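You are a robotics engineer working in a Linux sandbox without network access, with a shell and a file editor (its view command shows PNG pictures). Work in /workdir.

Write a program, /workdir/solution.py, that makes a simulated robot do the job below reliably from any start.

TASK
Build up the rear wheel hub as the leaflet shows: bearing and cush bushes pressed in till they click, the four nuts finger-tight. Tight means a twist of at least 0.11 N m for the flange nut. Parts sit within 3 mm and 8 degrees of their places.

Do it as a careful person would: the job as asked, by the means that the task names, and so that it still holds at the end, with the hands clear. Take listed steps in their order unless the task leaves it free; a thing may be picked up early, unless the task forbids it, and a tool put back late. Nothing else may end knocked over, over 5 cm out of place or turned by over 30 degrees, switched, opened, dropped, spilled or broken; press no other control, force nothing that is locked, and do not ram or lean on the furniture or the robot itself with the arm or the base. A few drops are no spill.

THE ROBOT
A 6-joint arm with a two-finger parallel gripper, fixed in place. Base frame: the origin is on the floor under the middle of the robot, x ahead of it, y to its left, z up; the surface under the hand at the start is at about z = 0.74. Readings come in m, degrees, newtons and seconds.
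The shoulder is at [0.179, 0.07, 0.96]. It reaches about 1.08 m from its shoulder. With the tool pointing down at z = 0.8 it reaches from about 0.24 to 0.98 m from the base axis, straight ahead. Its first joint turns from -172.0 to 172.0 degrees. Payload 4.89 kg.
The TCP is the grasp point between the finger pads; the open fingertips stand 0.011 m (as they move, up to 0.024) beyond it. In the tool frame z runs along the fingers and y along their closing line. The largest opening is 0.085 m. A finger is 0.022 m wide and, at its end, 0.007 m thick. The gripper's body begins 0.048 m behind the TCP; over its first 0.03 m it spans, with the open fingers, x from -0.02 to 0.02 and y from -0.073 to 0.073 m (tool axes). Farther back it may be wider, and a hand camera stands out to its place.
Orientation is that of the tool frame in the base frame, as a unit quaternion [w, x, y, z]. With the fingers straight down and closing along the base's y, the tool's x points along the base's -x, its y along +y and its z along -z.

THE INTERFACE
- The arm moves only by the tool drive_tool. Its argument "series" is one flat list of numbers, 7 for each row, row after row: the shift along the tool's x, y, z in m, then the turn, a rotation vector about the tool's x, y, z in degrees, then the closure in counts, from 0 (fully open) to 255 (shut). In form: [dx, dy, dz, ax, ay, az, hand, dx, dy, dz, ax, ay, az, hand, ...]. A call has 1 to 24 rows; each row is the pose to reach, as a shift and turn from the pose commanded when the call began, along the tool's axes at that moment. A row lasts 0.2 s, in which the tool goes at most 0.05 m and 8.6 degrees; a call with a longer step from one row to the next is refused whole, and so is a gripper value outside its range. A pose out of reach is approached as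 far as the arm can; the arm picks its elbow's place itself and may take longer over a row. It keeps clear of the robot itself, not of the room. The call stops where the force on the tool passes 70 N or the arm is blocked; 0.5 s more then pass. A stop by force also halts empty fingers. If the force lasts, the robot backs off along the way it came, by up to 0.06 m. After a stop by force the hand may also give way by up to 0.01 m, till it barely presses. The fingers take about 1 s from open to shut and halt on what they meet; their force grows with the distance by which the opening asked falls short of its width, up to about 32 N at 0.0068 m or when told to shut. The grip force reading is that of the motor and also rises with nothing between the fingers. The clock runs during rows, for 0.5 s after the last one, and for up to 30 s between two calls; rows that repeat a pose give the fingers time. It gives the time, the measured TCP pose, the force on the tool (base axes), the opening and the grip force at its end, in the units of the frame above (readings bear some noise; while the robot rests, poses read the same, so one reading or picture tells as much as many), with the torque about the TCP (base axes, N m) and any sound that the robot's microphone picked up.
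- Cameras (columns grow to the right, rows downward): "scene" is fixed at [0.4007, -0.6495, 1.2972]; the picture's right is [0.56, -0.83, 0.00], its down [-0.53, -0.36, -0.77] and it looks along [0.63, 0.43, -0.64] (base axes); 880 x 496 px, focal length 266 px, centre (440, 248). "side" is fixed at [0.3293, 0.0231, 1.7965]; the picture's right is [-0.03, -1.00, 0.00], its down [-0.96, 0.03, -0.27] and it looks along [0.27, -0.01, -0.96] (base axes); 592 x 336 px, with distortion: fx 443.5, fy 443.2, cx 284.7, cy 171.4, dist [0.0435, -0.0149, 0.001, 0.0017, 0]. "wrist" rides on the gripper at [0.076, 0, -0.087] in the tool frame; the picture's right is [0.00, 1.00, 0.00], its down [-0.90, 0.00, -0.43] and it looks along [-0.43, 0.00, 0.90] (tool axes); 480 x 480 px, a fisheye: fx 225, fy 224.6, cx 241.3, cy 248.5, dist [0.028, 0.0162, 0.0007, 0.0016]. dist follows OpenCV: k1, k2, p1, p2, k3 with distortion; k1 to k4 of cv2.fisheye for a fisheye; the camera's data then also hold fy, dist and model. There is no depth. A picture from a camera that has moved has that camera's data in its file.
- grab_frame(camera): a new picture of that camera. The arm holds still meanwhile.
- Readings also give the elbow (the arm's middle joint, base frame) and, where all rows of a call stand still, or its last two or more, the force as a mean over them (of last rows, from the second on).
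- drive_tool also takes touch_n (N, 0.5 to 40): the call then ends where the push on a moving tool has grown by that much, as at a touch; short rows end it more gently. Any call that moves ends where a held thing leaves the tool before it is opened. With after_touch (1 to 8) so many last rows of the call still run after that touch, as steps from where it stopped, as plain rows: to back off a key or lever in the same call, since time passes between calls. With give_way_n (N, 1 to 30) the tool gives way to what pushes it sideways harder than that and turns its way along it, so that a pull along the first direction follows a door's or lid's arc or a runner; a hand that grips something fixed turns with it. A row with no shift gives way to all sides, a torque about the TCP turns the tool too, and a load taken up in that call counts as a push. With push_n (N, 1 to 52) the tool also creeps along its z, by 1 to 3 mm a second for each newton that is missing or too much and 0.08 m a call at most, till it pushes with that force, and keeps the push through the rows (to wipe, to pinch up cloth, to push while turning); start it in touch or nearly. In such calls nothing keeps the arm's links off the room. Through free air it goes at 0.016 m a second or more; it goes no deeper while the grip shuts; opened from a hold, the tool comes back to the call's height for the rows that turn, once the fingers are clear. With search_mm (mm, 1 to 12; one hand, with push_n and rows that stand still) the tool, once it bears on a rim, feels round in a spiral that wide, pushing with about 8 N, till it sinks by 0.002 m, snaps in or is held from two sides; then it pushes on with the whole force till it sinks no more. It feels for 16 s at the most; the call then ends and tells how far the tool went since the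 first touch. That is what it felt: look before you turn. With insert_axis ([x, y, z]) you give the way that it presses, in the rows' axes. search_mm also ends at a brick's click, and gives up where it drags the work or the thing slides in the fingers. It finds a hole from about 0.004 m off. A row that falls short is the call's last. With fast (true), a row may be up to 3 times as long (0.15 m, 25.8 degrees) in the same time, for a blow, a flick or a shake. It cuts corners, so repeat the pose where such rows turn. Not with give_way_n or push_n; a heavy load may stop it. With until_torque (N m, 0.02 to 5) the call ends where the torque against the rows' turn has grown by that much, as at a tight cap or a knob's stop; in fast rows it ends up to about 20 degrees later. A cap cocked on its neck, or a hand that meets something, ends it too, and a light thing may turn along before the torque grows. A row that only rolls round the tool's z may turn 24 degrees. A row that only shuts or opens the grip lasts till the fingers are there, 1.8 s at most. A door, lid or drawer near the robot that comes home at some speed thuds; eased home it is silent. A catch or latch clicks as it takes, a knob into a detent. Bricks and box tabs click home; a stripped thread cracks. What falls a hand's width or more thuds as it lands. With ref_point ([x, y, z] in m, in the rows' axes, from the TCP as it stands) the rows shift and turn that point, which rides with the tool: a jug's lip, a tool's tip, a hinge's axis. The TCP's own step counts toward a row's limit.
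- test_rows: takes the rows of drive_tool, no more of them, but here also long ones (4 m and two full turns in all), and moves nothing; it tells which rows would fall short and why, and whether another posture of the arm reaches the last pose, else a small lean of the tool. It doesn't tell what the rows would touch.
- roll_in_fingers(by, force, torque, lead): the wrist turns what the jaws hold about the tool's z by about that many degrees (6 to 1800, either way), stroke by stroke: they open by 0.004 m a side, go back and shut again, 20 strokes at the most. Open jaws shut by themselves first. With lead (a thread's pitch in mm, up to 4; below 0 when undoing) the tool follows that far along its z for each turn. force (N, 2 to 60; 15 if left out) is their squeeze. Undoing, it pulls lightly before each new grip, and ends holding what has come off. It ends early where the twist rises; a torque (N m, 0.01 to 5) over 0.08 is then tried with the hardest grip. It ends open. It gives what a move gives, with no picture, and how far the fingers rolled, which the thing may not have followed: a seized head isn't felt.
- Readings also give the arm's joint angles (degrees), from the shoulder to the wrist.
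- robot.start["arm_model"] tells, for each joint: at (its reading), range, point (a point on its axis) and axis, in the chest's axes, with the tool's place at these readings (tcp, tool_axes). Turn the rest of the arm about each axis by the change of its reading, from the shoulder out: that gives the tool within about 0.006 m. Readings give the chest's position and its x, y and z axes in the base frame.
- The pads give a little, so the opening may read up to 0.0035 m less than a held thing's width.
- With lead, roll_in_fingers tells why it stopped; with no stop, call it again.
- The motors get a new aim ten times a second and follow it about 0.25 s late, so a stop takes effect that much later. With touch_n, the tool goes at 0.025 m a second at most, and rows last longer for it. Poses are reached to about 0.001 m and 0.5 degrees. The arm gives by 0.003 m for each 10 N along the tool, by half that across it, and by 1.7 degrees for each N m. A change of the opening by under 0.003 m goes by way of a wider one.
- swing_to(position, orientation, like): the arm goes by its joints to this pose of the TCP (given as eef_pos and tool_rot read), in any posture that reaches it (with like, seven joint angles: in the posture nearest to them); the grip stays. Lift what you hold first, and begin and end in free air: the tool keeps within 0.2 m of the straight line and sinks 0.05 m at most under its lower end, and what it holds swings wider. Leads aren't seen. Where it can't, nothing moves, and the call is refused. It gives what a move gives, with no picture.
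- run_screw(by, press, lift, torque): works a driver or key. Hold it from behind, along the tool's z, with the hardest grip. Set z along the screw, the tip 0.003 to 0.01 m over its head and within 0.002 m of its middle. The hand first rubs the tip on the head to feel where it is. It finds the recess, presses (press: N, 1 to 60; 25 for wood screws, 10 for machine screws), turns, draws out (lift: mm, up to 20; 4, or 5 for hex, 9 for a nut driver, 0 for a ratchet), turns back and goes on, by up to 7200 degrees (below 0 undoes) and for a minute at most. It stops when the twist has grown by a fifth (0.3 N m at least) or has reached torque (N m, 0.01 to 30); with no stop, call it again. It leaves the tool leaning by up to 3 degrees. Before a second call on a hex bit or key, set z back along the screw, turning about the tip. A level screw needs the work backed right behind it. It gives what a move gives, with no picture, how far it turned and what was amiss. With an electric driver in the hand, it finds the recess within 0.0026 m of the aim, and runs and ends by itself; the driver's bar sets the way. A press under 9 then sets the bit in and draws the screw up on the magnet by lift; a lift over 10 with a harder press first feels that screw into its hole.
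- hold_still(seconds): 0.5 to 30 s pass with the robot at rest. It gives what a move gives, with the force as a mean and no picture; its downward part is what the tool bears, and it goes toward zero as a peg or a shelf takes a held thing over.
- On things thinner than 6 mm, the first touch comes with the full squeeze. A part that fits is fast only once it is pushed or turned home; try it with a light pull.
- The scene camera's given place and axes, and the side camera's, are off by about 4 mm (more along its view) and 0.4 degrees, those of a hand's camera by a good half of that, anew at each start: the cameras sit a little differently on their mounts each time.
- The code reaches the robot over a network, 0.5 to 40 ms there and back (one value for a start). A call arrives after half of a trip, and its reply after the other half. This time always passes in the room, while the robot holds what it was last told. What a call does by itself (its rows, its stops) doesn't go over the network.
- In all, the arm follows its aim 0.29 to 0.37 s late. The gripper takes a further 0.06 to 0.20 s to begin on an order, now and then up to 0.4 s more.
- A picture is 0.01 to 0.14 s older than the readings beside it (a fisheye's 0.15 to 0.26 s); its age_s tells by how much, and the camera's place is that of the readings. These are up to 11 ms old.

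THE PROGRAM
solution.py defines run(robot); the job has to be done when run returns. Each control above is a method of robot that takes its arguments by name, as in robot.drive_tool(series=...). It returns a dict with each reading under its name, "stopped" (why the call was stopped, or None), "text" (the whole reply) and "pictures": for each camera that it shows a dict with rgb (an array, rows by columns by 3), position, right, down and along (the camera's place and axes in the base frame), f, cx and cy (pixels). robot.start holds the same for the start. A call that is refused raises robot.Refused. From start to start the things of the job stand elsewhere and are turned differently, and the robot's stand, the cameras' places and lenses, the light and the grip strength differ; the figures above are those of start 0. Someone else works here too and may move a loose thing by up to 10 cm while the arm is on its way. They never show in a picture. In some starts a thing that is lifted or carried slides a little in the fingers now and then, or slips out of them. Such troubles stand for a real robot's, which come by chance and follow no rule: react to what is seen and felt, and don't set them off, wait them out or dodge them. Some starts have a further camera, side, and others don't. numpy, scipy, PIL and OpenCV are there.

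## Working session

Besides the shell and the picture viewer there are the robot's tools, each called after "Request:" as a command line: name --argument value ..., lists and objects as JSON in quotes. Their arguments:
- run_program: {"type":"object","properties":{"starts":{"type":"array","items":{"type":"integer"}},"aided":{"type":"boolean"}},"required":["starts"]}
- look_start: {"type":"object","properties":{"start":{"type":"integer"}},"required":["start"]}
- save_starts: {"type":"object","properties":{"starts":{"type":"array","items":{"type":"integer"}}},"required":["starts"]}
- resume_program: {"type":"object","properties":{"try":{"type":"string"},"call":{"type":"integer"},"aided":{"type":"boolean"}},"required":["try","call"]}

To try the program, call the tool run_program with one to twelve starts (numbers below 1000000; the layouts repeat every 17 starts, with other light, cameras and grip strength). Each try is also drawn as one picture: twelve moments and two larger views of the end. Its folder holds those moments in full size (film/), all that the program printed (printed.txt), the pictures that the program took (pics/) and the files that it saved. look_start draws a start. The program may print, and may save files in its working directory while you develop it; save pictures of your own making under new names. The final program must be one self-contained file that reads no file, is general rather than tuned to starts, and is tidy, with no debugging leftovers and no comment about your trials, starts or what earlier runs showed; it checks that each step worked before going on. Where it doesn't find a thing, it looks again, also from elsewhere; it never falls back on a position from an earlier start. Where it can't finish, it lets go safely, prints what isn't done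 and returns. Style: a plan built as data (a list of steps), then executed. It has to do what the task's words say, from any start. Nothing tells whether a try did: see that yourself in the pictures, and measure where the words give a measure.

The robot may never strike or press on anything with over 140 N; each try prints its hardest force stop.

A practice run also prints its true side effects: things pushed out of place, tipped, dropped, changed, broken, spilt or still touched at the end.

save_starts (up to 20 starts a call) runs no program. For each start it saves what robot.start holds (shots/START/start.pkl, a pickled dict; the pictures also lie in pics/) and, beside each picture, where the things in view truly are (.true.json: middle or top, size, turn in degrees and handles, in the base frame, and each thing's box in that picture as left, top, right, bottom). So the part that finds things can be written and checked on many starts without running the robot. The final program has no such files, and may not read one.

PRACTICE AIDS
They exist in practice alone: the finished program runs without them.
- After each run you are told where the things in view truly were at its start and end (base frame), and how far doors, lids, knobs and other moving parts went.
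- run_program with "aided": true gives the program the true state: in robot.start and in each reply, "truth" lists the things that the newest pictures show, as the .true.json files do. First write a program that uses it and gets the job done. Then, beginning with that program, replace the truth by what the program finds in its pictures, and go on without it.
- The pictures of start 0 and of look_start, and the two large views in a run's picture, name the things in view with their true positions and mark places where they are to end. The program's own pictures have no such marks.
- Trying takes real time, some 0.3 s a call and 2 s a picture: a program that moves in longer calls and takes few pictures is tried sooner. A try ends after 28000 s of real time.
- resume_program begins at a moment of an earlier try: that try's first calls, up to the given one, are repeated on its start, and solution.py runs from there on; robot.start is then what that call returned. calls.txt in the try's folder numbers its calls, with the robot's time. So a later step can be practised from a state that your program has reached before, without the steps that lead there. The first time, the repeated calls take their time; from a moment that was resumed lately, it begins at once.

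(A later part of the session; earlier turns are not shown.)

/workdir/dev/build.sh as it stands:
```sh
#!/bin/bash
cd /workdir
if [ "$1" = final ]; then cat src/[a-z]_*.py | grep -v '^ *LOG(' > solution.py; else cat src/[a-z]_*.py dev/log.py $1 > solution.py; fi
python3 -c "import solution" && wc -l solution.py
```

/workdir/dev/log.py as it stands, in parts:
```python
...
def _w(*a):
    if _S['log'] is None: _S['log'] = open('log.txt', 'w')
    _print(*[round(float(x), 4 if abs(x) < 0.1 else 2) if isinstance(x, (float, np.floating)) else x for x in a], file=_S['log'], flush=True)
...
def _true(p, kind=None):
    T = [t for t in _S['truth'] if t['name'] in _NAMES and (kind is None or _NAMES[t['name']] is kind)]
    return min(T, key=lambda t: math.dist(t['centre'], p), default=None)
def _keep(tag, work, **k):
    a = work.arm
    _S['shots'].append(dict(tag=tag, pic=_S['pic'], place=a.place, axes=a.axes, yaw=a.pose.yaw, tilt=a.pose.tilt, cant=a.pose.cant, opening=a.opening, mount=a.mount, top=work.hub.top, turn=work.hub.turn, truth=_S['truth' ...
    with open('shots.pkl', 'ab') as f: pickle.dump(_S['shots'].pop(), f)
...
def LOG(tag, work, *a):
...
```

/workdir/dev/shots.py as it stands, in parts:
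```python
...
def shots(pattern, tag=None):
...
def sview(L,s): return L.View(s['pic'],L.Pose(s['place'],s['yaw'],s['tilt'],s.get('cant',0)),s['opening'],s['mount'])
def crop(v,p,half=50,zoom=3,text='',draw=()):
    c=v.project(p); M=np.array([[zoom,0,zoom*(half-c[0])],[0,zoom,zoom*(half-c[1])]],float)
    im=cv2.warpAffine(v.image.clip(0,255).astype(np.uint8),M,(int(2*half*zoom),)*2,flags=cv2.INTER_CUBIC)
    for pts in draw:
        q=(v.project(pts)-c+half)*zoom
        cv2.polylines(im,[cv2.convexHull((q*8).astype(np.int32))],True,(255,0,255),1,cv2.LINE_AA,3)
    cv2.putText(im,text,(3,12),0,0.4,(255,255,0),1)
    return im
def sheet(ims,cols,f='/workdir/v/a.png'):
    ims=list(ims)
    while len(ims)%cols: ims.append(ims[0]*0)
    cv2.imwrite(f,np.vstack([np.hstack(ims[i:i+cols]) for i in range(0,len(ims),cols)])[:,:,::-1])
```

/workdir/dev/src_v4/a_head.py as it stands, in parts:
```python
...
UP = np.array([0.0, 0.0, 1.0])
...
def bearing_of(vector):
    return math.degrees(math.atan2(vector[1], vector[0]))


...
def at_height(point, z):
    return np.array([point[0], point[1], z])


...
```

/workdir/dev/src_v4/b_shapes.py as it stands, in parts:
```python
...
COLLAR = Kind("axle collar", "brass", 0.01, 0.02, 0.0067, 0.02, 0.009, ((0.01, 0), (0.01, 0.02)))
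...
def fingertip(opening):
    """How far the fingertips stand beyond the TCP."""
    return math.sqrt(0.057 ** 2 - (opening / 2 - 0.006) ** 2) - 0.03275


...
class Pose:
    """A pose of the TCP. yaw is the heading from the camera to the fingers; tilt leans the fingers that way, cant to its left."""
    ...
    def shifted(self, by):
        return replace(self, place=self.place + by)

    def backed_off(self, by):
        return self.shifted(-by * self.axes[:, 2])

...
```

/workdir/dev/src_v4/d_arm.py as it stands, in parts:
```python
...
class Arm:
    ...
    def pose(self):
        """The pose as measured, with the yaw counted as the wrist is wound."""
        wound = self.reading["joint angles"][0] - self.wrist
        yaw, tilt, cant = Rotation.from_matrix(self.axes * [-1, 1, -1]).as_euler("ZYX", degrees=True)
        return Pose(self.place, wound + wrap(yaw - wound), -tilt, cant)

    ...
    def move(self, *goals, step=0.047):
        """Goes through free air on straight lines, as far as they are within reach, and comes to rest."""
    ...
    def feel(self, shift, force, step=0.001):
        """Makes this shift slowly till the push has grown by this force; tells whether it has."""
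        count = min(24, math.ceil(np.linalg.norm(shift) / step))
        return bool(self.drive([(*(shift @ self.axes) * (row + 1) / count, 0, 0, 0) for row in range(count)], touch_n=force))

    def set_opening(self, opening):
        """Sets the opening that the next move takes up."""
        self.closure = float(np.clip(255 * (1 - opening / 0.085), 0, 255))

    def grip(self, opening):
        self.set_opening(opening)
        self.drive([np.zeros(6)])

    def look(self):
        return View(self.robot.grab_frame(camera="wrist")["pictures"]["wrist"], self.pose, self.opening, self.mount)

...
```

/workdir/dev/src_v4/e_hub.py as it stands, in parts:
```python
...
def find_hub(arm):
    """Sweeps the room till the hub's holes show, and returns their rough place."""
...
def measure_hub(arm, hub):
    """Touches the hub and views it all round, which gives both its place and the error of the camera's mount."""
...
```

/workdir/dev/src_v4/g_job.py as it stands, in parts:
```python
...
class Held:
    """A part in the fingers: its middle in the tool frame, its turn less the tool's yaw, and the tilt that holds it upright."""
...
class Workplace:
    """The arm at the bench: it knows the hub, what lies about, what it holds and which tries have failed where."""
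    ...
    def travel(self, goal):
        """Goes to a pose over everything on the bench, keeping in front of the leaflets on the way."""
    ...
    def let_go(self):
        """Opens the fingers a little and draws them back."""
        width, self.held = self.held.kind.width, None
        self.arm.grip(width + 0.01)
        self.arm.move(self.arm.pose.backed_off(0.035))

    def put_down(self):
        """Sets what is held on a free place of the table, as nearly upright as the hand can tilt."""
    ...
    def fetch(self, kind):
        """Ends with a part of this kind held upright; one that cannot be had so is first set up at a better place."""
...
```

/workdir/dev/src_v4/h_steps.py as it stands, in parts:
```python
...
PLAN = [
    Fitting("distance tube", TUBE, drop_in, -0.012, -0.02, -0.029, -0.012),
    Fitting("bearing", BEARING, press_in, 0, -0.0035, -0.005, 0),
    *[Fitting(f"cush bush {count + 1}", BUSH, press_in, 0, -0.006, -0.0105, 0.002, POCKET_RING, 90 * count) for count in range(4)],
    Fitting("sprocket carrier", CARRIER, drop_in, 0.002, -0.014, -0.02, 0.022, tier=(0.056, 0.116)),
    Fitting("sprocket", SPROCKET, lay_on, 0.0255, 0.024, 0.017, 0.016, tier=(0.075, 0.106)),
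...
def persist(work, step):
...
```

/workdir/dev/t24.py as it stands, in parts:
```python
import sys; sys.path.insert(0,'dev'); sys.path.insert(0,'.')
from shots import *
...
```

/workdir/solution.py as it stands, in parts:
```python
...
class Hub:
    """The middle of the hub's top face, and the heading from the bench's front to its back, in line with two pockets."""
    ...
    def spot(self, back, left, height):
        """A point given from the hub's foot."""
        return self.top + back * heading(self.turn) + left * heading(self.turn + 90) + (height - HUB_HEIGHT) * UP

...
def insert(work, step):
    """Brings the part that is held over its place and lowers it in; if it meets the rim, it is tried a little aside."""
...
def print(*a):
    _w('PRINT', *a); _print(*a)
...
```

Request:
run_program --starts '[17,18,19,21,22,23,24,25]' --aided true

```text
start 17: the program ran to its end; ended at 553 s after 341 calls; force stops 0; side effects: none; picture: runs/042_start17/film.png
truly, at the start (base frame, m): distance tube middle [0.573, 0.119, 0.762], turned 179.0 degrees; sprocket carrier middle [0.508, -0.167, 0.761], turned 142.0 degrees; bright drive sprocket middle [0.653, 0.279, 0.757], turned -101.0 degrees; axle collar middle [0.8, 0.02, 0.75], turned -29.0 degrees; wheel bearing middle [0.532, -0.003, 0.746], turned 23.0 degrees; cush bush middle [0.632, -0.287, 0.752], turned 141.0 degrees; cush bush middle [0.639, -0.094, 0.752], turned -60.0 degrees; cush bush middle [0.538, -0.29, 0.752], turned 73.0 degrees; cush bush middle [0.687, -0.324, 0.752], turned 177.0 degrees; flange nut middle [0.796, 0.221, 0.746], turned 138.0 degrees; flange nut middle [0.824, 0.332, 0.746], turned 76.0 degrees; flange nut middle [0.854, 0.273, 0.746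], turned -118.0 degrees; flange nut middle [0.719, -0.157, 0.746], turned -147.0 degrees; sprocket board middle [0.653, 0.279, 0.747], turned -101.0 degrees
truly, at the end (base frame, m): distance tube middle [0.66, 0.03, 0.793], turned 72.0 degrees; sprocket carrier middle [0.66, 0.03, 0.833], turned -180.0 degrees; bright drive sprocket middle [0.66, 0.031, 0.841], turned -90.0 degrees; axle collar middle [0.764, 0.016, 0.75], turned -121.0 degrees; wheel bearing middle [0.66, 0.03, 0.822], turned 17.0 degrees; cush bush middle [0.66, 0.067, 0.818], turned 135.0 degrees; cush bush middle [0.697, 0.03, 0.818], turned -113.0 degrees; cush bush middle [0.623, 0.03, 0.818], turned 87.0 degrees; cush bush middle [0.66, -0.007, 0.818], turned 179.0 degrees; flange nut middle [0.66, 0.054, 0.854], turned 169.0 degrees; flange nut middle [0.706, 0.074, 0.85], turned 26.0 degrees; flange nut middle [0.51, 0.037, 0.746], turned 134.0 degrees; flange nut middle [0.707, 0.013, 0.852], turned 101.0 degrees; hub leaflet middle [0.941, 0.03, 0.873], turned -90.0 degrees; sprocket board middle [0.653, 0.279, 0.747], turned -101.0 degrees; red-ringed dark gear middle [0.74, -0.415, 0.748], turned -90.0 degrees

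start 18: the program ran to its end; ended at 687 s after 415 calls; force stops 0; side effects: none; picture: runs/042_start18/film.png
truly, at the start (base frame, m): distance tube middle [0.345, -0.835, 0.762], turned -142.0 degrees; sprocket carrier middle [0.39, -0.728, 0.761], turned -157.0 degrees; bright drive sprocket middle [0.546, -0.267, 0.757], turned -147.0 degrees; axle collar middle [0.593, -0.592, 0.75], turned 72.0 degrees; wheel bearing middle [0.626, -0.554, 0.746], turned -49.0 degrees; cush bush middle [0.232, -0.407, 0.752], turned -166.0 degrees; cush bush middle [0.261, -0.569, 0.752], turned -154.0 degrees; cush bush middle [0.347, -0.605, 0.752], turned 66.0 degrees; cush bush middle [0.336, -0.509, 0.752], turned -43.0 degrees; flange nut middle [0.778, -0.259, 0.746], turned -86.0 degrees; flange nut middle [0.608, -0.463, 0.746], turned -24.0 degrees; flange nut middle [0.366, -0.43, 0.746], turned -46.0 degrees; flange nut middle [0.658, -0.42, 0.746], turned -58.0 degrees; sprocket board middle [0.546, -0.267, 0.747], turned -147.0 degrees; indicator bulb middle [0.75, -0.007, 0.762], turned -135.0 degrees
truly, at the end (base frame, m): distance tube middle [0.488, -0.517, 0.793], turned -48.0 degrees; sprocket carrier middle [0.488, -0.516, 0.833], turned -135.0 degrees; bright drive sprocket middle [0.488, -0.516, 0.841], turned -135.0 degrees; axle collar middle [0.46, -0.544, 0.854], turned -171.0 degrees; wheel bearing middle [0.488, -0.516, 0.822], turned -92.0 degrees; cush bush middle [0.514, -0.49, 0.818], turned -56.0 degrees; cush bush middle [0.462, -0.542, 0.818], turned -148.0 degrees; cush bush middle [0.462, -0.49, 0.818], turned 70.0 degrees; cush bush middle [0.514, -0.542, 0.818], turned -43.0 degrees; flange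 nut middle [0.612, -0.46, 0.746], turned -130.0 degrees; flange nut middle [0.639, -0.429, 0.748], turned 39.0 degrees; flange nut middle [0.478, -0.483, 0.85], turned -32.0 degrees; flange nut middle [0.608, -0.438, 0.746], turned -131.0 degrees; hub leaflet middle [0.666, -0.731, 0.873], turned -135.0 degrees; sprocket board middle [0.546, -0.267, 0.747], turned -147.0 degrees; red-ringed dark gear middle [0.23, -0.887, 0.748], turned -135.0 degrees
cush bush 2: the arm was stopped: stopped in row 11: the held thing left the tool; the commanded pose is now the measured one
the cush bush has slipped out of the fingers
sprocket carrier: it does not go in
sprocket carrier: the arm was stopped: stopped in row 9: the held thing left the tool; the commanded pose is now the measured one
the sprocket carrier has slipped out of the fingers

start 19: the program ran to its end; ended at 508 s after 313 calls; force stops 0; side effects: none; picture: runs/042_start19/film.png
truly, at the start (base frame, m): distance tube middle [0.774, -0.214, 0.762], turned -150.0 degrees; sprocket carrier middle [0.885, -0.233, 0.761], turned -69.0 degrees; bright drive sprocket middle [0.708, 0.207, 0.757], turned -62.0 degrees; axle collar middle [0.749, -0.153, 0.75], turned 135.0 degrees; wheel bearing middle [0.94, -0.111, 0.746], turned 96.0 degrees; cush bush middle [0.644, -0.232, 0.752], turned -23.0 degrees; cush bush middle [0.951, -0.042, 0.752], turned -23.0 degrees; cush bush middle [0.658, 0.029, 0.752], turned 4.0 degrees; cush bush middle [0.808, -0.388, 0.752], turned 90.0 degrees; flange nut middle [0.908, 0.079, 0.746], turned -124.0 degrees; flange nut middle [0.867, 0.257, 0.746], turned 140.0 degrees; flange nut middle [0.904, 0.132, 0.746], turned 63.0 degrees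; flange nut middle [0.865, 0.204, 0.746], turned 39.0 degrees; sprocket board middle [0.708, 0.207, 0.747], turned -62.0 degrees
truly, at the end (base frame, m): distance tube middle [0.81, -0.02, 0.793], turned -62.0 degrees; sprocket carrier middle [0.81, -0.02, 0.833], turned -90.0 degrees; bright drive sprocket middle [0.81, -0.019, 0.841], turned -90.0 degrees; axle collar middle [0.706, -0.187, 0.75], turned 142.0 degrees; wheel bearing middle [0.81, -0.02, 0.822], turned 101.0 degrees; cush bush middle [0.773, -0.02, 0.818], turned -21.0 degrees; cush bush middle [0.847, -0.02, 0.818], turned -27.0 degrees; cush bush middle [0.81, 0.017, 0.818], turned 6.0 degrees; cush bush middle [0.81, -0.057, 0.818], turned 90.0 degrees; flange nut middle [0.879, 0.048, 0.766], turned -20.0 degrees; flange nut middle [0.735, 0.158, 0.754], turned -159.0 degrees; flange nut middle [0.812, -0.019, 0.852], turned 78.0 degrees; flange nut middle [0.693, 0.091, 0.746], turned -21.0 degrees; hub leaflet middle [1.091, -0.02, 0.873], turned -90.0 degrees; sprocket board middle [0.708, 0.207, 0.747], turned -62.0 degrees; red-ringed dark gear middle [0.89, -0.465, 0.748], turned -90.0 degrees

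start 21: the program ran to its end; ended at 486 s after 260 calls; force stops 0; side effects: none; picture: runs/042_start21/film.png
truly, at the start (base frame, m): distance tube middle [0.28, -0.616, 0.762], turned -9.0 degrees; sprocket carrier middle [0.238, -0.731, 0.761], turned -110.0 degrees; bright drive sprocket middle [0.545, -0.441, 0.757], turned -127.0 degrees; axle collar middle [0.029, -0.604, 0.75], turned -44.0 degrees; wheel bearing middle [0.126, -0.824, 0.746], turned -142.0 degrees; cush bush middle [0.338, -0.684, 0.752], turned -79.0 degrees; cush bush middle [0.29, -0.847, 0.752], turned -152.0 degrees; cush bush middle [0.487, -0.703, 0.752], turned 100.0 degrees; cush bush middle [0.163, -0.632, 0.752], turned -5.0 degrees; flange nut middle [0.801, -0.502, 0.746], turned 8.0 degrees; flange nut middle [0.72, -0.395, 0.746], turned -142.0 degrees; flange nut middle [0.295, -0.535, 0.746], turned -178.0 degrees; flange nut middle [0.427, -0.726, 0.746], turned -58.0 degrees
truly, at the end (base frame, m): distance tube middle [0.289, -0.604, 0.749], turned -40.0 degrees; sprocket carrier middle [0.293, -0.606, 0.771], turned -73.0 degrees; bright drive sprocket middle [0.484, -0.504, 0.792], turned -144.0 degrees; axle collar middle [0.029, -0.604, 0.75], turned -44.0 degrees; wheel bearing middle [0.341, -0.656, 0.746], turned 141.0 degrees; cush bush middle [0.337, -0.692, 0.752], turned -77.0 degrees; cush bush middle [0.29, -0.847, 0.752], turned -152.0 degrees; cush bush middle [0.494, -0.734, 0.751], turned -133.0 degrees; cush bush middle [0.163, -0.632, 0.752], turned -5.0 degrees; flange nut middle [0.801, -0.502, 0.746], turned 8.0 degrees; flange nut middle [0.72, -0.395, 0.746], turned -142.0 degrees; flange nut middle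 [0.254, -0.325, 0.748], turned -149.0 degrees; flange nut middle [0.427, -0.726, 0.746], turned -58.0 degrees; hub leaflet middle [0.648, -0.732, 0.873], turned -133.0 degrees; sprocket board middle [0.552, -0.433, 0.747], turned -128.0 degrees; red-ringed dark gear middle [0.159, -0.958, 0.748], turned -135.0 degrees

start 22: the program ran to its end; ended at 665 s after 381 calls; force stops 0; side effects: none; picture: runs/042_start22/film.png
truly, at the start (base frame, m): distance tube middle [0.523, -0.625, 0.762], turned -41.0 degrees; sprocket carrier middle [0.363, -0.562, 0.761], turned -38.0 degrees; bright drive sprocket middle [0.723, -0.327, 0.757], turned -132.0 degrees; axle collar middle [0.189, -0.639, 0.75], turned -82.0 degrees; wheel bearing middle [0.376, -0.708, 0.746], turned 55.0 degrees; cush bush middle [0.41, -0.379, 0.752], turned -94.0 degrees; cush bush middle [0.581, -0.283, 0.752], turned 121.0 degrees; cush bush middle [0.324, -0.295, 0.752], turned 110.0 degrees; cush bush middle [0.284, -0.637, 0.752], turned -81.0 degrees; flange nut middle [0.698, -0.492, 0.746], turned 126.0 degrees; flange nut middle [0.461, -0.315, 0.746], turned 37.0 degrees; flange nut middle [0.453, -0.504, 0.746], turned 46.0 degrees; flange nut middle [0.449, -0.417, 0.746], turned -40.0 degrees; blue-ringed bright gear middle [0.237, -0.753, 0.748], turned -135.0 degrees; red-ringed dark gear middle [0.301, -0.817, 0.748], turned -135.0 degrees
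truly, at the end (base frame, m): distance tube middle [0.559, -0.445, 0.793], turned -37.0 degrees; sprocket carrier middle [0.559, -0.445, 0.833], turned -45.0 degrees; bright drive sprocket middle [0.559, -0.445, 0.841], turned -45.0 degrees; axle collar middle [0.423, -0.593, 0.75], turned -62.0 degrees; wheel bearing middle [0.559, -0.445, 0.822], turned 55.0 degrees; cush bush middle [0.585, -0.472, 0.818], turned -89.0 degrees; cush bush middle [0.532, -0.419, 0.818], turned 119.0 degrees; cush bush middle [0.585, -0.419, 0.818], turned 114.0 degrees; cush bush middle [0.532, -0.472, 0.818], turned -129.0 degrees; flange nut middle [0.597, -0.41, 0.845], turned 83.0 degrees; flange nut middle [0.58, -0.42, 0.85], turned -4.0 degrees; flange nut middle [0.39, -0.364, 0.748], turned -69.0 degrees; flange nut middle [0.359, -0.392, 0.746], turned 30.0 degrees; hub leaflet middle [0.768, -0.641, 0.873], turned -135.0 degrees; sprocket board middle [0.723, -0.327, 0.747], turned -132.0 degrees; red-ringed dark gear middle [0.301, -0.817, 0.748], turned -135.0 degrees
distance tube: the distance tube is not where it was seen
sprocket: the arm was stopped: stopped in row 7: the held thing left the tool; the commanded pose is now the measured one
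the sprocket has slipped out of the fingers

start 23: the program ran to its end; ended at 424 s after 252 calls; force stops 0; side effects: none; picture: runs/042_start23/film.png
truly, at the start (base frame, m): distance tube middle [0.43, -0.427, 0.762], turned 36.0 degrees; sprocket carrier middle [0.362, -0.779, 0.761], turned -141.0 degrees; bright drive sprocket middle [0.544, -0.345, 0.757], turned -140.0 degrees; axle collar middle [0.566, -0.61, 0.75], turned -116.0 degrees; wheel bearing middle [0.231, -0.597, 0.746], turned 56.0 degrees; cush bush middle [0.465, -0.741, 0.752], turned -173.0 degrees; cush bush middle [0.099, -0.557, 0.752], turned -157.0 degrees; cush bush middle [0.247, -0.43, 0.752], turned 98.0 degrees; cush bush middle [0.337, -0.633, 0.752], turned 172.0 degrees; flange nut middle [0.741, -0.361, 0.746], turned -142.0 degrees; flange nut middle [0.58, -0.482, 0.746], turned -129.0 degrees; flange nut middle [0.555, -0.654, 0.746], turned 48.0 degrees; flange nut middle [0.341, -0.408, 0.746], turned 137.0 degrees; sprocket board middle [0.544, -0.345, 0.747], turned -140.0 degrees; indicator bulb middle [0.714, -0.042, 0.762], turned -135.0 degrees
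truly, at the end (base frame, m): distance tube middle [0.43, -0.427, 0.762], turned 36.0 degrees; sprocket carrier middle [0.407, -0.772, 0.761], turned -64.0 degrees; bright drive sprocket middle [0.545, -0.344, 0.757], turned -140.0 degrees; axle collar middle [0.566, -0.61, 0.75], turned -116.0 degrees; wheel bearing middle [0.414, -0.561, 0.834], turned 153.0 degrees; cush bush middle [0.458, -0.572, 0.839], turned 35.0 degrees; cush bush middle [0.337, -0.595, 0.752], turned 111.0 degrees; cush bush middle [0.227, -0.732, 0.751], turned 4.0 degrees; cush bush middle [0.45, -0.549, 0.827], turned 90.0 degrees; flange nut middle [0.741, -0.361, 0.746], turned -142.0 degrees; flange nut middle [0.58, -0.482, 0.746], turned -129.0 degrees; flange nut middle [0.507, -0.584, 0.806], turned 45.0 degrees; flange nut middle [0.341, -0.408, 0.746], turned 137.0 degrees; hub leaflet middle [0.719, -0.676, 0.873], turned -134.0 degrees; sprocket board middle [0.544, -0.345, 0.747], turned -140.0 degrees; red-ringed dark gear middle [0.194, -0.923, 0.748], turned -135.0 degrees
the sprocket has slipped out of the fingers

start 24: the program ran to its end; ended at 385 s after 242 calls; force stops 0; side effects: none; picture: runs/042_start24/film.png
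truly, at the start (base frame, m): distance tube middle [0.365, -0.484, 0.762], turned 122.0 degrees; sprocket carrier middle [0.368, -0.754, 0.761], turned -144.0 degrees; bright drive sprocket middle [0.562, -0.356, 0.757], turned -126.0 degrees; axle collar middle [0.518, -0.666, 0.75], turned -165.0 degrees; wheel bearing middle [0.564, -0.59, 0.746], turned -36.0 degrees; cush bush middle [0.409, -0.414, 0.752], turned -28.0 degrees; cush bush middle [0.249, -0.842, 0.752], turned -161.0 degrees; cush bush middle [0.241, -0.777, 0.752], turned -122.0 degrees; cush bush middle [0.195, -0.85, 0.752], turned -114.0 degrees; flange nut middle [0.791, -0.347, 0.746], turned 40.0 degrees; flange nut middle [0.683, -0.51, 0.746], turned 46.0 degrees; flange nut middle [0.691, -0.28, 0.746], turned -52.0 degrees; flange nut middle [0.724, -0.335, 0.746], turned 14.0 degrees
truly, at the end (base frame, m): distance tube middle [0.37, -0.484, 0.749], turned 47.0 degrees; sprocket carrier middle [0.384, -0.741, 0.761], turned -144.0 degrees; bright drive sprocket middle [0.564, -0.356, 0.757], turned -125.0 degrees; axle collar middle [0.472, -0.716, 0.75], turned -168.0 degrees; wheel bearing middle [0.569, -0.593, 0.746], turned -27.0 degrees; cush bush middle [0.383, -0.201, 0.751], turned 9.0 degrees; cush bush middle [0.271, -0.631, 0.752], turned 72.0 degrees; cush bush middle [0.282, -0.696, 0.751], turned -33.0 degrees; cush bush middle [0.294, -0.638, 0.751], turned 162.0 degrees; flange nut middle [0.791, -0.347, 0.746], turned 40.0 degrees; flange nut middle [0.594, -0.512, 0.746], turned 57.0 degrees; flange nut middle [0.691, -0.28, 0.746], turned -52.0 degrees; flange nut middle [0.724, -0.335, 0.746], turned 14.0 degrees; hub leaflet middle [0.707, -0.7, 0.873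], turned -137.0 degrees; sprocket board middle [0.562, -0.356, 0.747], turned -126.0 degrees; red-ringed dark gear middle [0.194, -0.923, 0.748], turned -135.0 degrees
the bearing has slipped out of the fingers
the sprocket carrier has slipped out of the fingers
the sprocket has slipped out of the fingers

start 25: the program ran to its end; ended at 392 s after 249 calls; force stops 0; side effects: none; picture: runs/042_start25/film.png
truly, at the start (base frame, m): distance tube middle [0.574, -0.674, 0.762], turned 161.0 degrees; sprocket carrier middle [0.428, -0.77, 0.761], turned -134.0 degrees; bright drive sprocket middle [0.638, -0.397, 0.757], turned -128.0 degrees; axle collar middle [0.408, -0.597, 0.75], turned -29.0 degrees; wheel bearing middle [0.395, -0.661, 0.746], turned 54.0 degrees; cush bush middle [0.23, -0.67, 0.752], turned -70.0 degrees; cush bush middle [0.296, -0.66, 0.752], turned -142.0 degrees; cush bush middle [0.302, -0.801, 0.752], turned 12.0 degrees; cush bush middle [0.313, -0.542, 0.752], turned -14.0 degrees; flange nut middle [0.757, -0.481, 0.746], turned 103.0 degrees; flange nut middle [0.495, -0.657, 0.746], turned -175.0 degrees; flange nut middle [0.663, -0.588, 0.746], turned 31.0 degrees; flange nut middle [0.771, -0.321, 0.746], turned -32.0 degrees; indicator bulb middle [0.785, -0.042, 0.762], turned -135.0 degrees; sprocket board middle [0.638, -0.397, 0.747], turned -128.0 degrees; stop lamp bulb middle [0.824, -0.004, 0.765], turned -135.0 degrees
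truly, at the end (base frame, m): distance tube middle [0.53, -0.768, 0.749], turned 123.0 degrees; sprocket carrier middle [0.428, -0.772, 0.761], turned -134.0 degrees; bright drive sprocket middle [0.609, -0.462, 0.779], turned -129.0 degrees; axle collar middle [0.406, -0.599, 0.75], turned -30.0 degrees; wheel bearing middle [0.476, -0.597, 0.818], turned 124.0 degrees; cush bush middle [0.385, -0.521, 0.751], turned -142.0 degrees; cush bush middle [0.416, -0.574, 0.751], turned 50.0 degrees; cush bush middle [0.445, -0.64, 0.752], turned -71.0 degrees; cush bush middle [0.184, -0.56, 0.751], turned -100.0 degrees; flange nut middle [0.757, -0.481, 0.746], turned 103.0 degrees; flange nut middle [0.495, -0.657, 0.746], turned -175.0 degrees; flange nut middle [0.636, -0.57, 0.746], turned 74.0 degrees; flange nut middle [0.771, -0.321, 0.746], turned -32.0 degrees; hub leaflet middle [0.703, -0.753, 0.873], turned -131.0 degrees; sprocket board middle [0.66, -0.369, 0.747], turned -127.0 degrees; red-ringed dark gear middle [0.265, -0.923, 0.748], turned -135.0 degrees
the sprocket carrier has slipped out of the fingers
```

```bash
cd /workdir; for d in runs/042*; do echo $d; grep "RESULT\|^trouble" $d/log.txt; done
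```

```text
runs/042_start17
RESULT flange nut low True at [32.9, 13.4] -> ([46.8, -16.9], 112, 97)
RESULT flange nut low False at [-11.4, 2.6] -> ([-0.3, 24.0], 114, 34)
RESULT flange nut low True at [-129.4, 12.6] -> ([-150.3, 6.9], 6, 0)
RESULT flange nut low True at [39.6, 11.0] -> ([45.7, 44.1], 110, 0)
RESULT axle collar low True at [45.4, -4.4] -> ([103.8, -13.8], 10, 180)
runs/042_start18
RESULT flange nut low False at [4.0, 22.1] -> ([-30.4, 16.5], 110, 0)
RESULT flange nut low True at [8.5, 46.4] -> ([51.2, 170.9], 8, 101)
RESULT flange nut low True at [14.9, 118.4] -> ([30.1, 139.8], 6, 0)
RESULT flange nut low True at [28.9, 54.5] -> ([47.8, 127.8], 6, 0)
RESULT axle collar low True at [0.1, -19.9] -> ([0.2, -39.2], 114, 0)
runs/042_start19
RESULT flange nut low True at [53.6, 53.8] -> ([68.8, 67.9], 26, 0)
RESULT flange nut low True at [-27.1, -25.7] -> ([1.9, 0.9], 112, 65)
RESULT flange nut low True at [-8.4, 79.2] -> ([-117.2, 110.8], 6, 0)
RESULT flange nut low False at [35.8, 35.8] -> ([-75.2, 177.8], 14, 97)
trouble the fingers missed the axle collar
RESULT axle collar low None at [-60.0, -133.2] -> ([-104.1, -167.2], 10, 0)
runs/042_start21
RESULT distance tube low True at [-50.5, -79.6] -> ([-51.7, -106.6], 9, 90)
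RESULT bearing low True at [-8.6, -80.3] -> ([-7.2, -114.3], 6, 0)
RESULT cush bush low True at [37.0, -0.5] -> ([158.3, -49.3], 11, 90)
trouble the cush bush is not where it was seen
RESULT cush bush low None at [12.3, -124.2] -> None
trouble the hand cannot get at the cush bush
RESULT cush bush low None at [100.8, -21.5] -> None
trouble the cush bush is not where it was seen
RESULT cush bush low None at [125.3, -60.8] -> None
RESULT flange nut low False at [-24.9, 1.8] -> ([-300.6, 70.2], 8, 97)
RESULT sprocket carrier low True at [-9.8, -87.2] -> ([-74.3, -100.9], 31, 22)
RESULT sprocket low True at [-3.3, 71.6] -> ([-11.4, 106.3], 52, 38)
runs/042_start22
RESULT flange nut low False at [18.7, 29.9] -> ([-3.0, 33.1], 110, 0)
RESULT flange nut low False at [-105.1, -16.2] -> ([-178.8, -103.8], 6, 0)
RESULT flange nut low False at [-28.5, 31.0] -> ([1.9, 52.2], 105, 103)
RESULT flange nut low False at [-38.8, -21.4] -> ([-176.7, -62.0], 8, 103)
RESULT axle collar low False at [-13.9, -45.1] -> ([8.8, -200.2], 10, 90)
runs/042_start23
trouble the distance tube is not where it was seen
RESULT distance tube low None at [-101.8, 69.8] -> None
RESULT bearing low False at [-11.4, -17.3] -> ([-20.4, -33.6], 94, 0)
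RESULT cush bush low False at [-32.0, -15.4] -> ([-31.7, -286.7], 11, 90)
RESULT cush bush low True at [-1.8, 22.1] -> ([-3.5, 0.4], 87, 133)
RESULT cush bush low True at [-29.2, -7.4] -> ([9.3, -42.1], 99, 78)
RESULT cush bush low True at [-24.4, -58.6] -> ([-50.8, -112.1], 12, 180)
RESULT flange nut low False at [57.2, 18.6] -> ([61.6, 15.9], 66, 0)
RESULT sprocket carrier low True at [20.7, -48.1] -> ([123.9, -187.7], 21, 0)
trouble the arm was stopped: stopped in row 2: the held thing left the tool; the commanded pose is now the measured one
RESULT sprocket low None at [-76.2, 256.8] -> ([-81.3, 212.5], 17, 0)
runs/042_start24
RESULT distance tube low False at [-45.4, -5.7] -> ([-106.6, -10.0], 9, 90)
trouble the arm was stopped: stopped in row 3: the held thing left the tool; the commanded pose is now the measured one
RESULT bearing low None at [106.3, 51.8] -> ([111.4, 53.0], 6, 0)
RESULT cush bush low True at [-9.2, 18.8] -> ([-296.9, 199.8], 11, 90)
RESULT cush bush low True at [1.8, -34.1] -> ([-19.5, -222.4], 11, 90)
RESULT cush bush low True at [-28.1, -31.0] -> ([-73.1, -184.1], 12, 180)
RESULT cush bush low True at [1.7, -58.7] -> ([-51.9, -172.8], 11, 90)
RESULT flange nut low True at [70.4, 124.0] -> ([72.0, 128.0], 6, 0)
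trouble the arm was stopped: stopped in row 4: the held thing left the tool; the commanded pose is now the measured one
RESULT sprocket carrier low None at [80.4, -201.4] -> ([84.6, -182.4], 21, 0)
trouble the arm was stopped: stopped in row 2: the held thing left the tool; the commanded pose is now the measured one
RESULT sprocket low None at [-67.4, 261.8] -> ([-59.2, 217.5], 17, 0)
runs/042_start25
RESULT distance tube low True at [21.1, -10.8] -> ([-3.9, 8.3], 92, 122)
RESULT bearing low True at [-0.5, -4.9] -> ([-0.4, -64.5], 79, 90)
RESULT cush bush low False at [-25.2, -45.3] -> ([-233.7, -245.6], 11, 90)
RESULT cush bush low False at [-30.4, -57.5] -> ([-59.1, -93.6], 11, 90)
RESULT cush bush low True at [-63.3, -84.3] -> ([-59.8, -91.4], 11, 90)
RESULT cush bush low True at [4.2, -98.1] -> ([7.4, -117.6], 12, 0)
RESULT flange nut low False at [68.8, 54.4] -> ([92.9, 67.0], 6, 0)
trouble the arm was stopped: stopped in row 3: the held thing left the tool; the commanded pose is now the measured one
RESULT sprocket carrier low None at [84.1, -220.2] -> ([88.8, -222.9], 21, 0)
RESULT sprocket low True at [-0.8, 52.6] -> ([-2.6, 124.3], 39, 25)
```

```bash
cd /workdir; dev/build.sh; cat > dev/drops.py <<'E'
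import sys; sys.path.insert(0,'dev'); sys.path.insert(0,'.')
from shots import *
import solution as L, re, ast
def cases(pattern='042*'):
    out=[]
    for d in sorted(glob.glob('/workdir/runs/'+pattern)):
        S=shots(d.split('/')[-1],'look'); res=[l for l in open(d+'/log.txt') if l.startswith('RESULT')]
        for n,l in enumerate(res):
            if 'low None' in l or l.strip().endswith('None'): continue
            A=[s for s in S if s['n']==n]; B=[s for s in S if s['n']==n+1]
            (b,lf),z,t=ast.literal_eval(l.split('-> ')[1])
            hub=L.Hub(B[0]['top'],B[0]['turn'])
            kind=[k for k in (*L.SMALL_KINDS,L.CARRIER,L.SPROCKET) if k.name==B[0]['kind']][0]
            out.append(dict(run=d.split('/')[-1],n=n,A=A,B=B,hub=hub,kind=kind,true=hub.spot(b/1000,lf/1000,z/1000),tilt=t,at=B[0]['at'],off=(b,lf,z),assembled=len(res)==5))
    return out
E
cat > dev/t25.py <<'E'
from drops import *
C=[c for c in cases() if c['off'][2]>13]
ims=[]
for c in C[int(sys.argv[1]):int(sys.argv[2])]:
    for i in range(4):
        a,b=sview(L,c['A'][i]),sview(L,c['B'][i])
        h=80 if c['kind'].square else 32
        ims.append(crop(b,c['true'],h,75/h,'%s %s'%(c['run'][-2:],c['tilt'])))
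    for i in range(4):
        a,b=sview(L,c['A'][i]),sview(L,c['B'][i])
        A,B=[np.log(crop(v,c['true'],h,75/h).astype(np.float32)+15) for v in (a,b)]
        ims.append((np.abs(A-B)*200).clip(0,255).astype(np.uint8))
sheet(ims,8); print(len(C))
E
cd dev; sed -i "s#sys.path.insert(0,'dev'); sys.path.insert(0,'.')#sys.path[:0]=['/workdir/dev','/workdir']#" drops.py; python3 t25.py 0 9
```

```text
1415 solution.py
20
```

View /workdir/v/a.png

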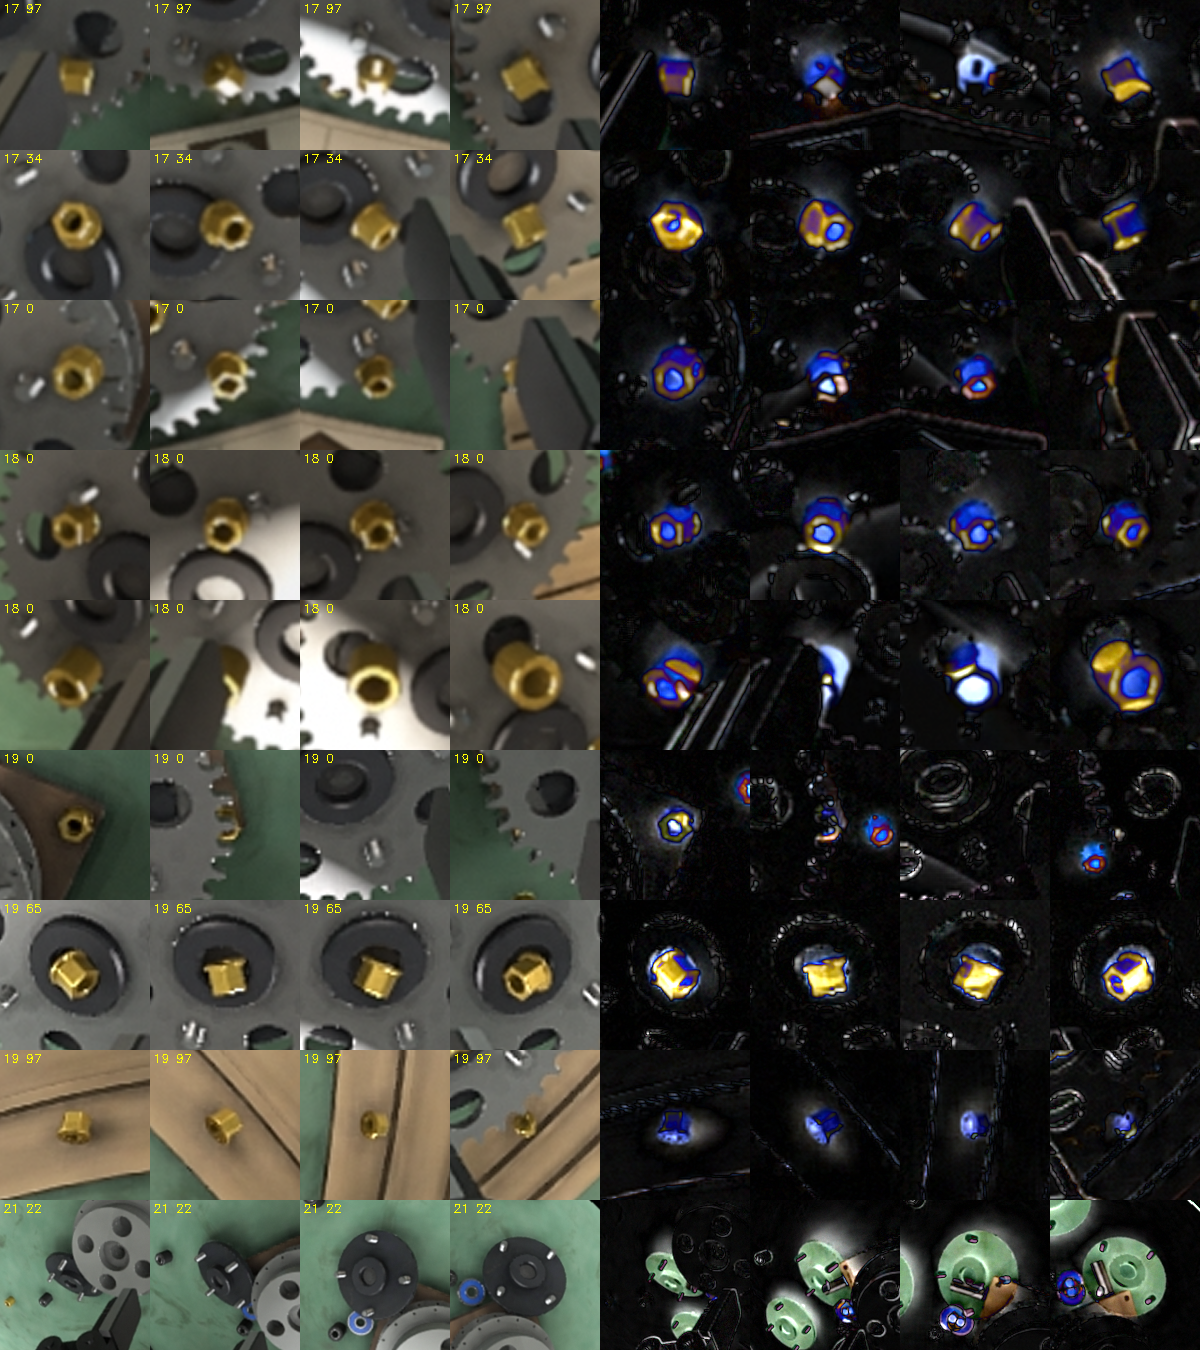

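```bash
cd /workdir/dev; python3 t25.py 9 20; python3 -c "
import cv2; a=cv2.imread('/workdir/v/a.png'); cv2.imwrite('/workdir/v/a.png',cv2.resize(a,None,fx=0.85,fy=0.85,interpolation=cv2.INTER_AREA))"
```

```text
20
```

View /workdir/v/a.png

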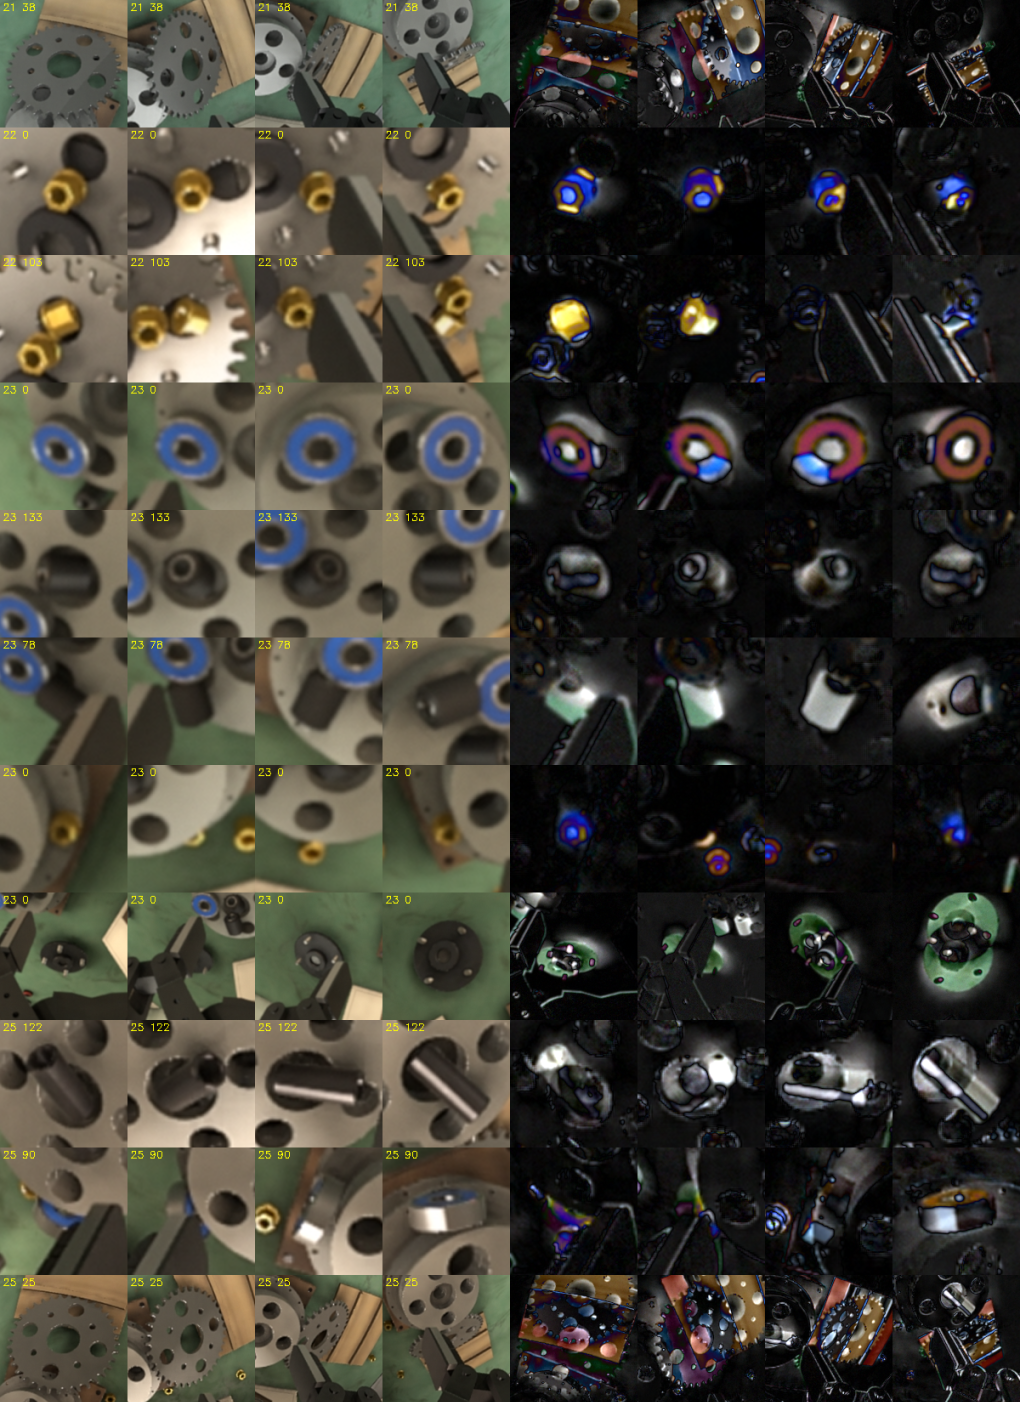

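```bash
cd /workdir; cat > dev/x4.py <<'E'

def show(work, tag, kind, spot):
    arm = work.arm; arm.set_opening(0.085)
    work.travel(Pose(spot + (kind.height + 0.025) * UP, bearing_of(spot))); arm.look(); _keep('end', work, kind=kind.name, foot=spot, what=tag)
    _w(tag, _true(spot, kind))
def flip(work, kind):
    arm = work.arm
    work.fetch(kind); work.put_down(); part = work.bench.parts[-1]; spot = part.spot; yaw = bearing_of(spot)
    show(work, 'before', kind, spot)
    mids = (kind.height / 2, kind.radius, kind.height / 2)
    for q in range(2):
        T = _true(spot, kind); mid = np.array(T['centre'])
        mid[2] = work.hub.table + mids[q]
        def at(tilt, m):
            p = Pose(m, yaw, tilt); return p.shifted(p.axes @ [0, 0, -fingertip(kind.width) + 0.001] + max(0, 0.0105 - min(mids)) * 0 * UP)
        lift = max(0, 0.0105 - mids[q])
        g = at(42, mid + lift * UP); arm.set_opening(kind.width + 0.014)
        work.travel(g.backed_off(0.06)); arm.move(g); arm.grip(0)
        work.held = Held(kind, (mid - arm.place) @ arm.axes, 0, -48)
        arm.move(arm.pose.shifted(0.04 * UP))
        p = Pose(at_height(mid, work.hub.table + 0.04), yaw, -48); p = p.shifted(-p.axes @ work.held.middle)
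        arm.move(p); arm.feel(-0.045 * UP, 2); work.let_go()
        show(work, 'quarter', kind, spot)
    part.spot = at_height(_true(spot, kind)['centre'], work.hub.table)
def run(robot):
    work = Workplace(robot); LOG('begin', work)
    work.hub = measure_hub(work.arm, find_hub(work.arm))
    for step in PLAN[:3] + PLAN[13:14]:
        try:
            flip(work, step.kind)
            if step.kind is not COLLAR: persist(work, step)
        except (Trouble, Stuck) as t: _w('trouble', t)
    work.travel(Pose(work.hub.spot(0, 0, 0.15), work.hub.turn)); LOG('end', work)
E
dev/build.sh dev/x4.py
```

```text
1448 solution.py
```

Request:
run_program --starts '[17]' --aided true

```text
start 17: the program ran to its end; ended at 238 s after 127 calls; force stops 0; side effects: none; picture: runs/043_start17/film.png
truly, at the start (base frame, m): distance tube middle [0.573, 0.119, 0.762], turned 179.0 degrees; sprocket carrier middle [0.508, -0.167, 0.761], turned 142.0 degrees; bright drive sprocket middle [0.653, 0.279, 0.757], turned -101.0 degrees; axle collar middle [0.8, 0.02, 0.75], turned -29.0 degrees; wheel bearing middle [0.532, -0.003, 0.746], turned 23.0 degrees; cush bush middle [0.632, -0.287, 0.752], turned 141.0 degrees; cush bush middle [0.639, -0.094, 0.752], turned -60.0 degrees; cush bush middle [0.538, -0.29, 0.752], turned 73.0 degrees; cush bush middle [0.687, -0.324, 0.752], turned 177.0 degrees; flange nut middle [0.796, 0.221, 0.746], turned 138.0 degrees; flange nut middle [0.824, 0.332, 0.746], turned 76.0 degrees; flange nut middle [0.854, 0.273, 0.746], turned -118.0 degrees; flange nut middle [0.719, -0.157, 0.746], turned -147.0 degrees; sprocket board middle [0.653, 0.279, 0.747], turned -101.0 degrees
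truly, at the end (base frame, m): distance tube middle [0.469, 0.112, 0.762], turned 89.0 degrees; sprocket carrier middle [0.508, -0.167, 0.761], turned 142.0 degrees; bright drive sprocket middle [0.653, 0.279, 0.757], turned -101.0 degrees; axle collar middle [0.471, 0.346, 0.75], turned -143.0 degrees; wheel bearing middle [0.458, -0.009, 0.746], turned 11.0 degrees; cush bush middle [0.632, -0.287, 0.752], turned 141.0 degrees; cush bush middle [0.464, 0.162, 0.752], turned -90.0 degrees; cush bush middle [0.538, -0.29, 0.752], turned 73.0 degrees; cush bush middle [0.687, -0.324, 0.752], turned 177.0 degrees; flange nut middle [0.796, 0.221, 0.746], turned 138.0 degrees; flange nut middle [0.824, 0.332, 0.746], turned 76.0 degrees; flange nut middle [0.854, 0.273, 0.746], turned -118.0 degrees; flange nut middle [0.719, -0.157, 0.746], turned -147.0 degrees; hub leaflet middle [0.941, 0.03, 0.873], turned -90.0 degrees; sprocket board middle [0.653, 0.279, 0.747], turned -101.0 degrees
```

```bash
cd /workdir; grep -v "inhand\|slide\|bore\|inspect" runs/043*/log.txt | cut -c1-230; dev/build.sh; python3 - <<'E'
import sys; sys.path[:0]=['dev','.']
from shots import *
import solution as L
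S=[s for s in shots('043*','end') if 'what' in s]
sheet([crop(sview(L,s),s['foot']+[0,0,0.012],55,2.2,s['kind']+' '+s['what']) for s in S],6)
E
```

```text
    0 #0 begin
       sprocket 0.84
   67 #45 survey hub [0.6601 0.03   0.8279] -0.0004 rier cket ring bush tube bush bush ring ring bush  nut llar  nut llar  nut  nut
   94 #53 took distance tube opening 0.0173 foot [-0.1, 0.0, 31.9] 0.0 off [0.1, -0.0, -0.7] yaw/tilt 103.59 0
before {'name': 'distance tube', 'centre': [0.469, 0.112, 0.762], 'size': [0.018, 0.018, 0.045], 'yaw': 89.0, 'tilt': 0, 'foot_top_z': [0.74, 0.785]}
trouble the arm was stopped: it fell short
  121 #68 took bearing opening 0.0357 foot [0.1, -0.0, 23.1] 0.0 off [0.3, 0.4, 0.8] yaw/tilt 11.68 0
before {'name': 'wheel bearing', 'centre': [0.458, -0.009, 0.746], 'size': [0.037, 0.037, 0.012], 'yaw': 11.0, 'tilt': 0, 'foot_top_z': [0.74, 0.752]}
trouble the arm was stopped: it fell short
  148 #83 took cush bush opening 0.0216 foot [-0.3, 0.0, 24.4] 0.0 off [0.3, -0.3, 0.4] yaw/tilt 43.63 0
before {'name': 'cush bush', 'centre': [0.464, 0.164, 0.752], 'size': [0.022, 0.022, 0.024], 'yaw': -90.0, 'tilt': 0, 'foot_top_z': [0.74, 0.764]}
trouble the arm was stopped: it fell short
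  176 #98 took axle collar opening 0.0198 foot [-0.1, -0.0, 25.9] 0.0 off [0.8, 0.3, 0.8] yaw/tilt -2.54 0
before {'name': 'axle collar', 'centre': [0.467, 0.351, 0.75], 'size': [0.02, 0.02, 0.02], 'yaw': 11.0, 'tilt': 0, 'foot_top_z': [0.74, 0.76]}
quarter {'name': 'axle collar', 'centre': [0.47, 0.347, 0.75], 'size': [0.02, 0.02, 0.02], 'yaw': -53.0, 'tilt': 90, 'foot_top_z': [0.74, 0.76]}
quarter {'name': 'axle collar', 'centre': [0.471, 0.346, 0.75], 'size': [0.02, 0.02, 0.02], 'yaw': -143.0, 'tilt': 180, 'foot_top_z': [0.74, 0.76]}
  238 #126 end clicks 0 [('tube', [0.469, 0.112, 0.762], 0), ('rier', [0.508, -0.167, 0.761], 0), ('cket', [0.653, 0.279, 0.757], 0), ('llar', [0.471, 0.346, 0.75], 180), ('ring', [0.458, -0.009, 0.746], 0), ('bush', [0.632, -0.28
1415 solution.py
```

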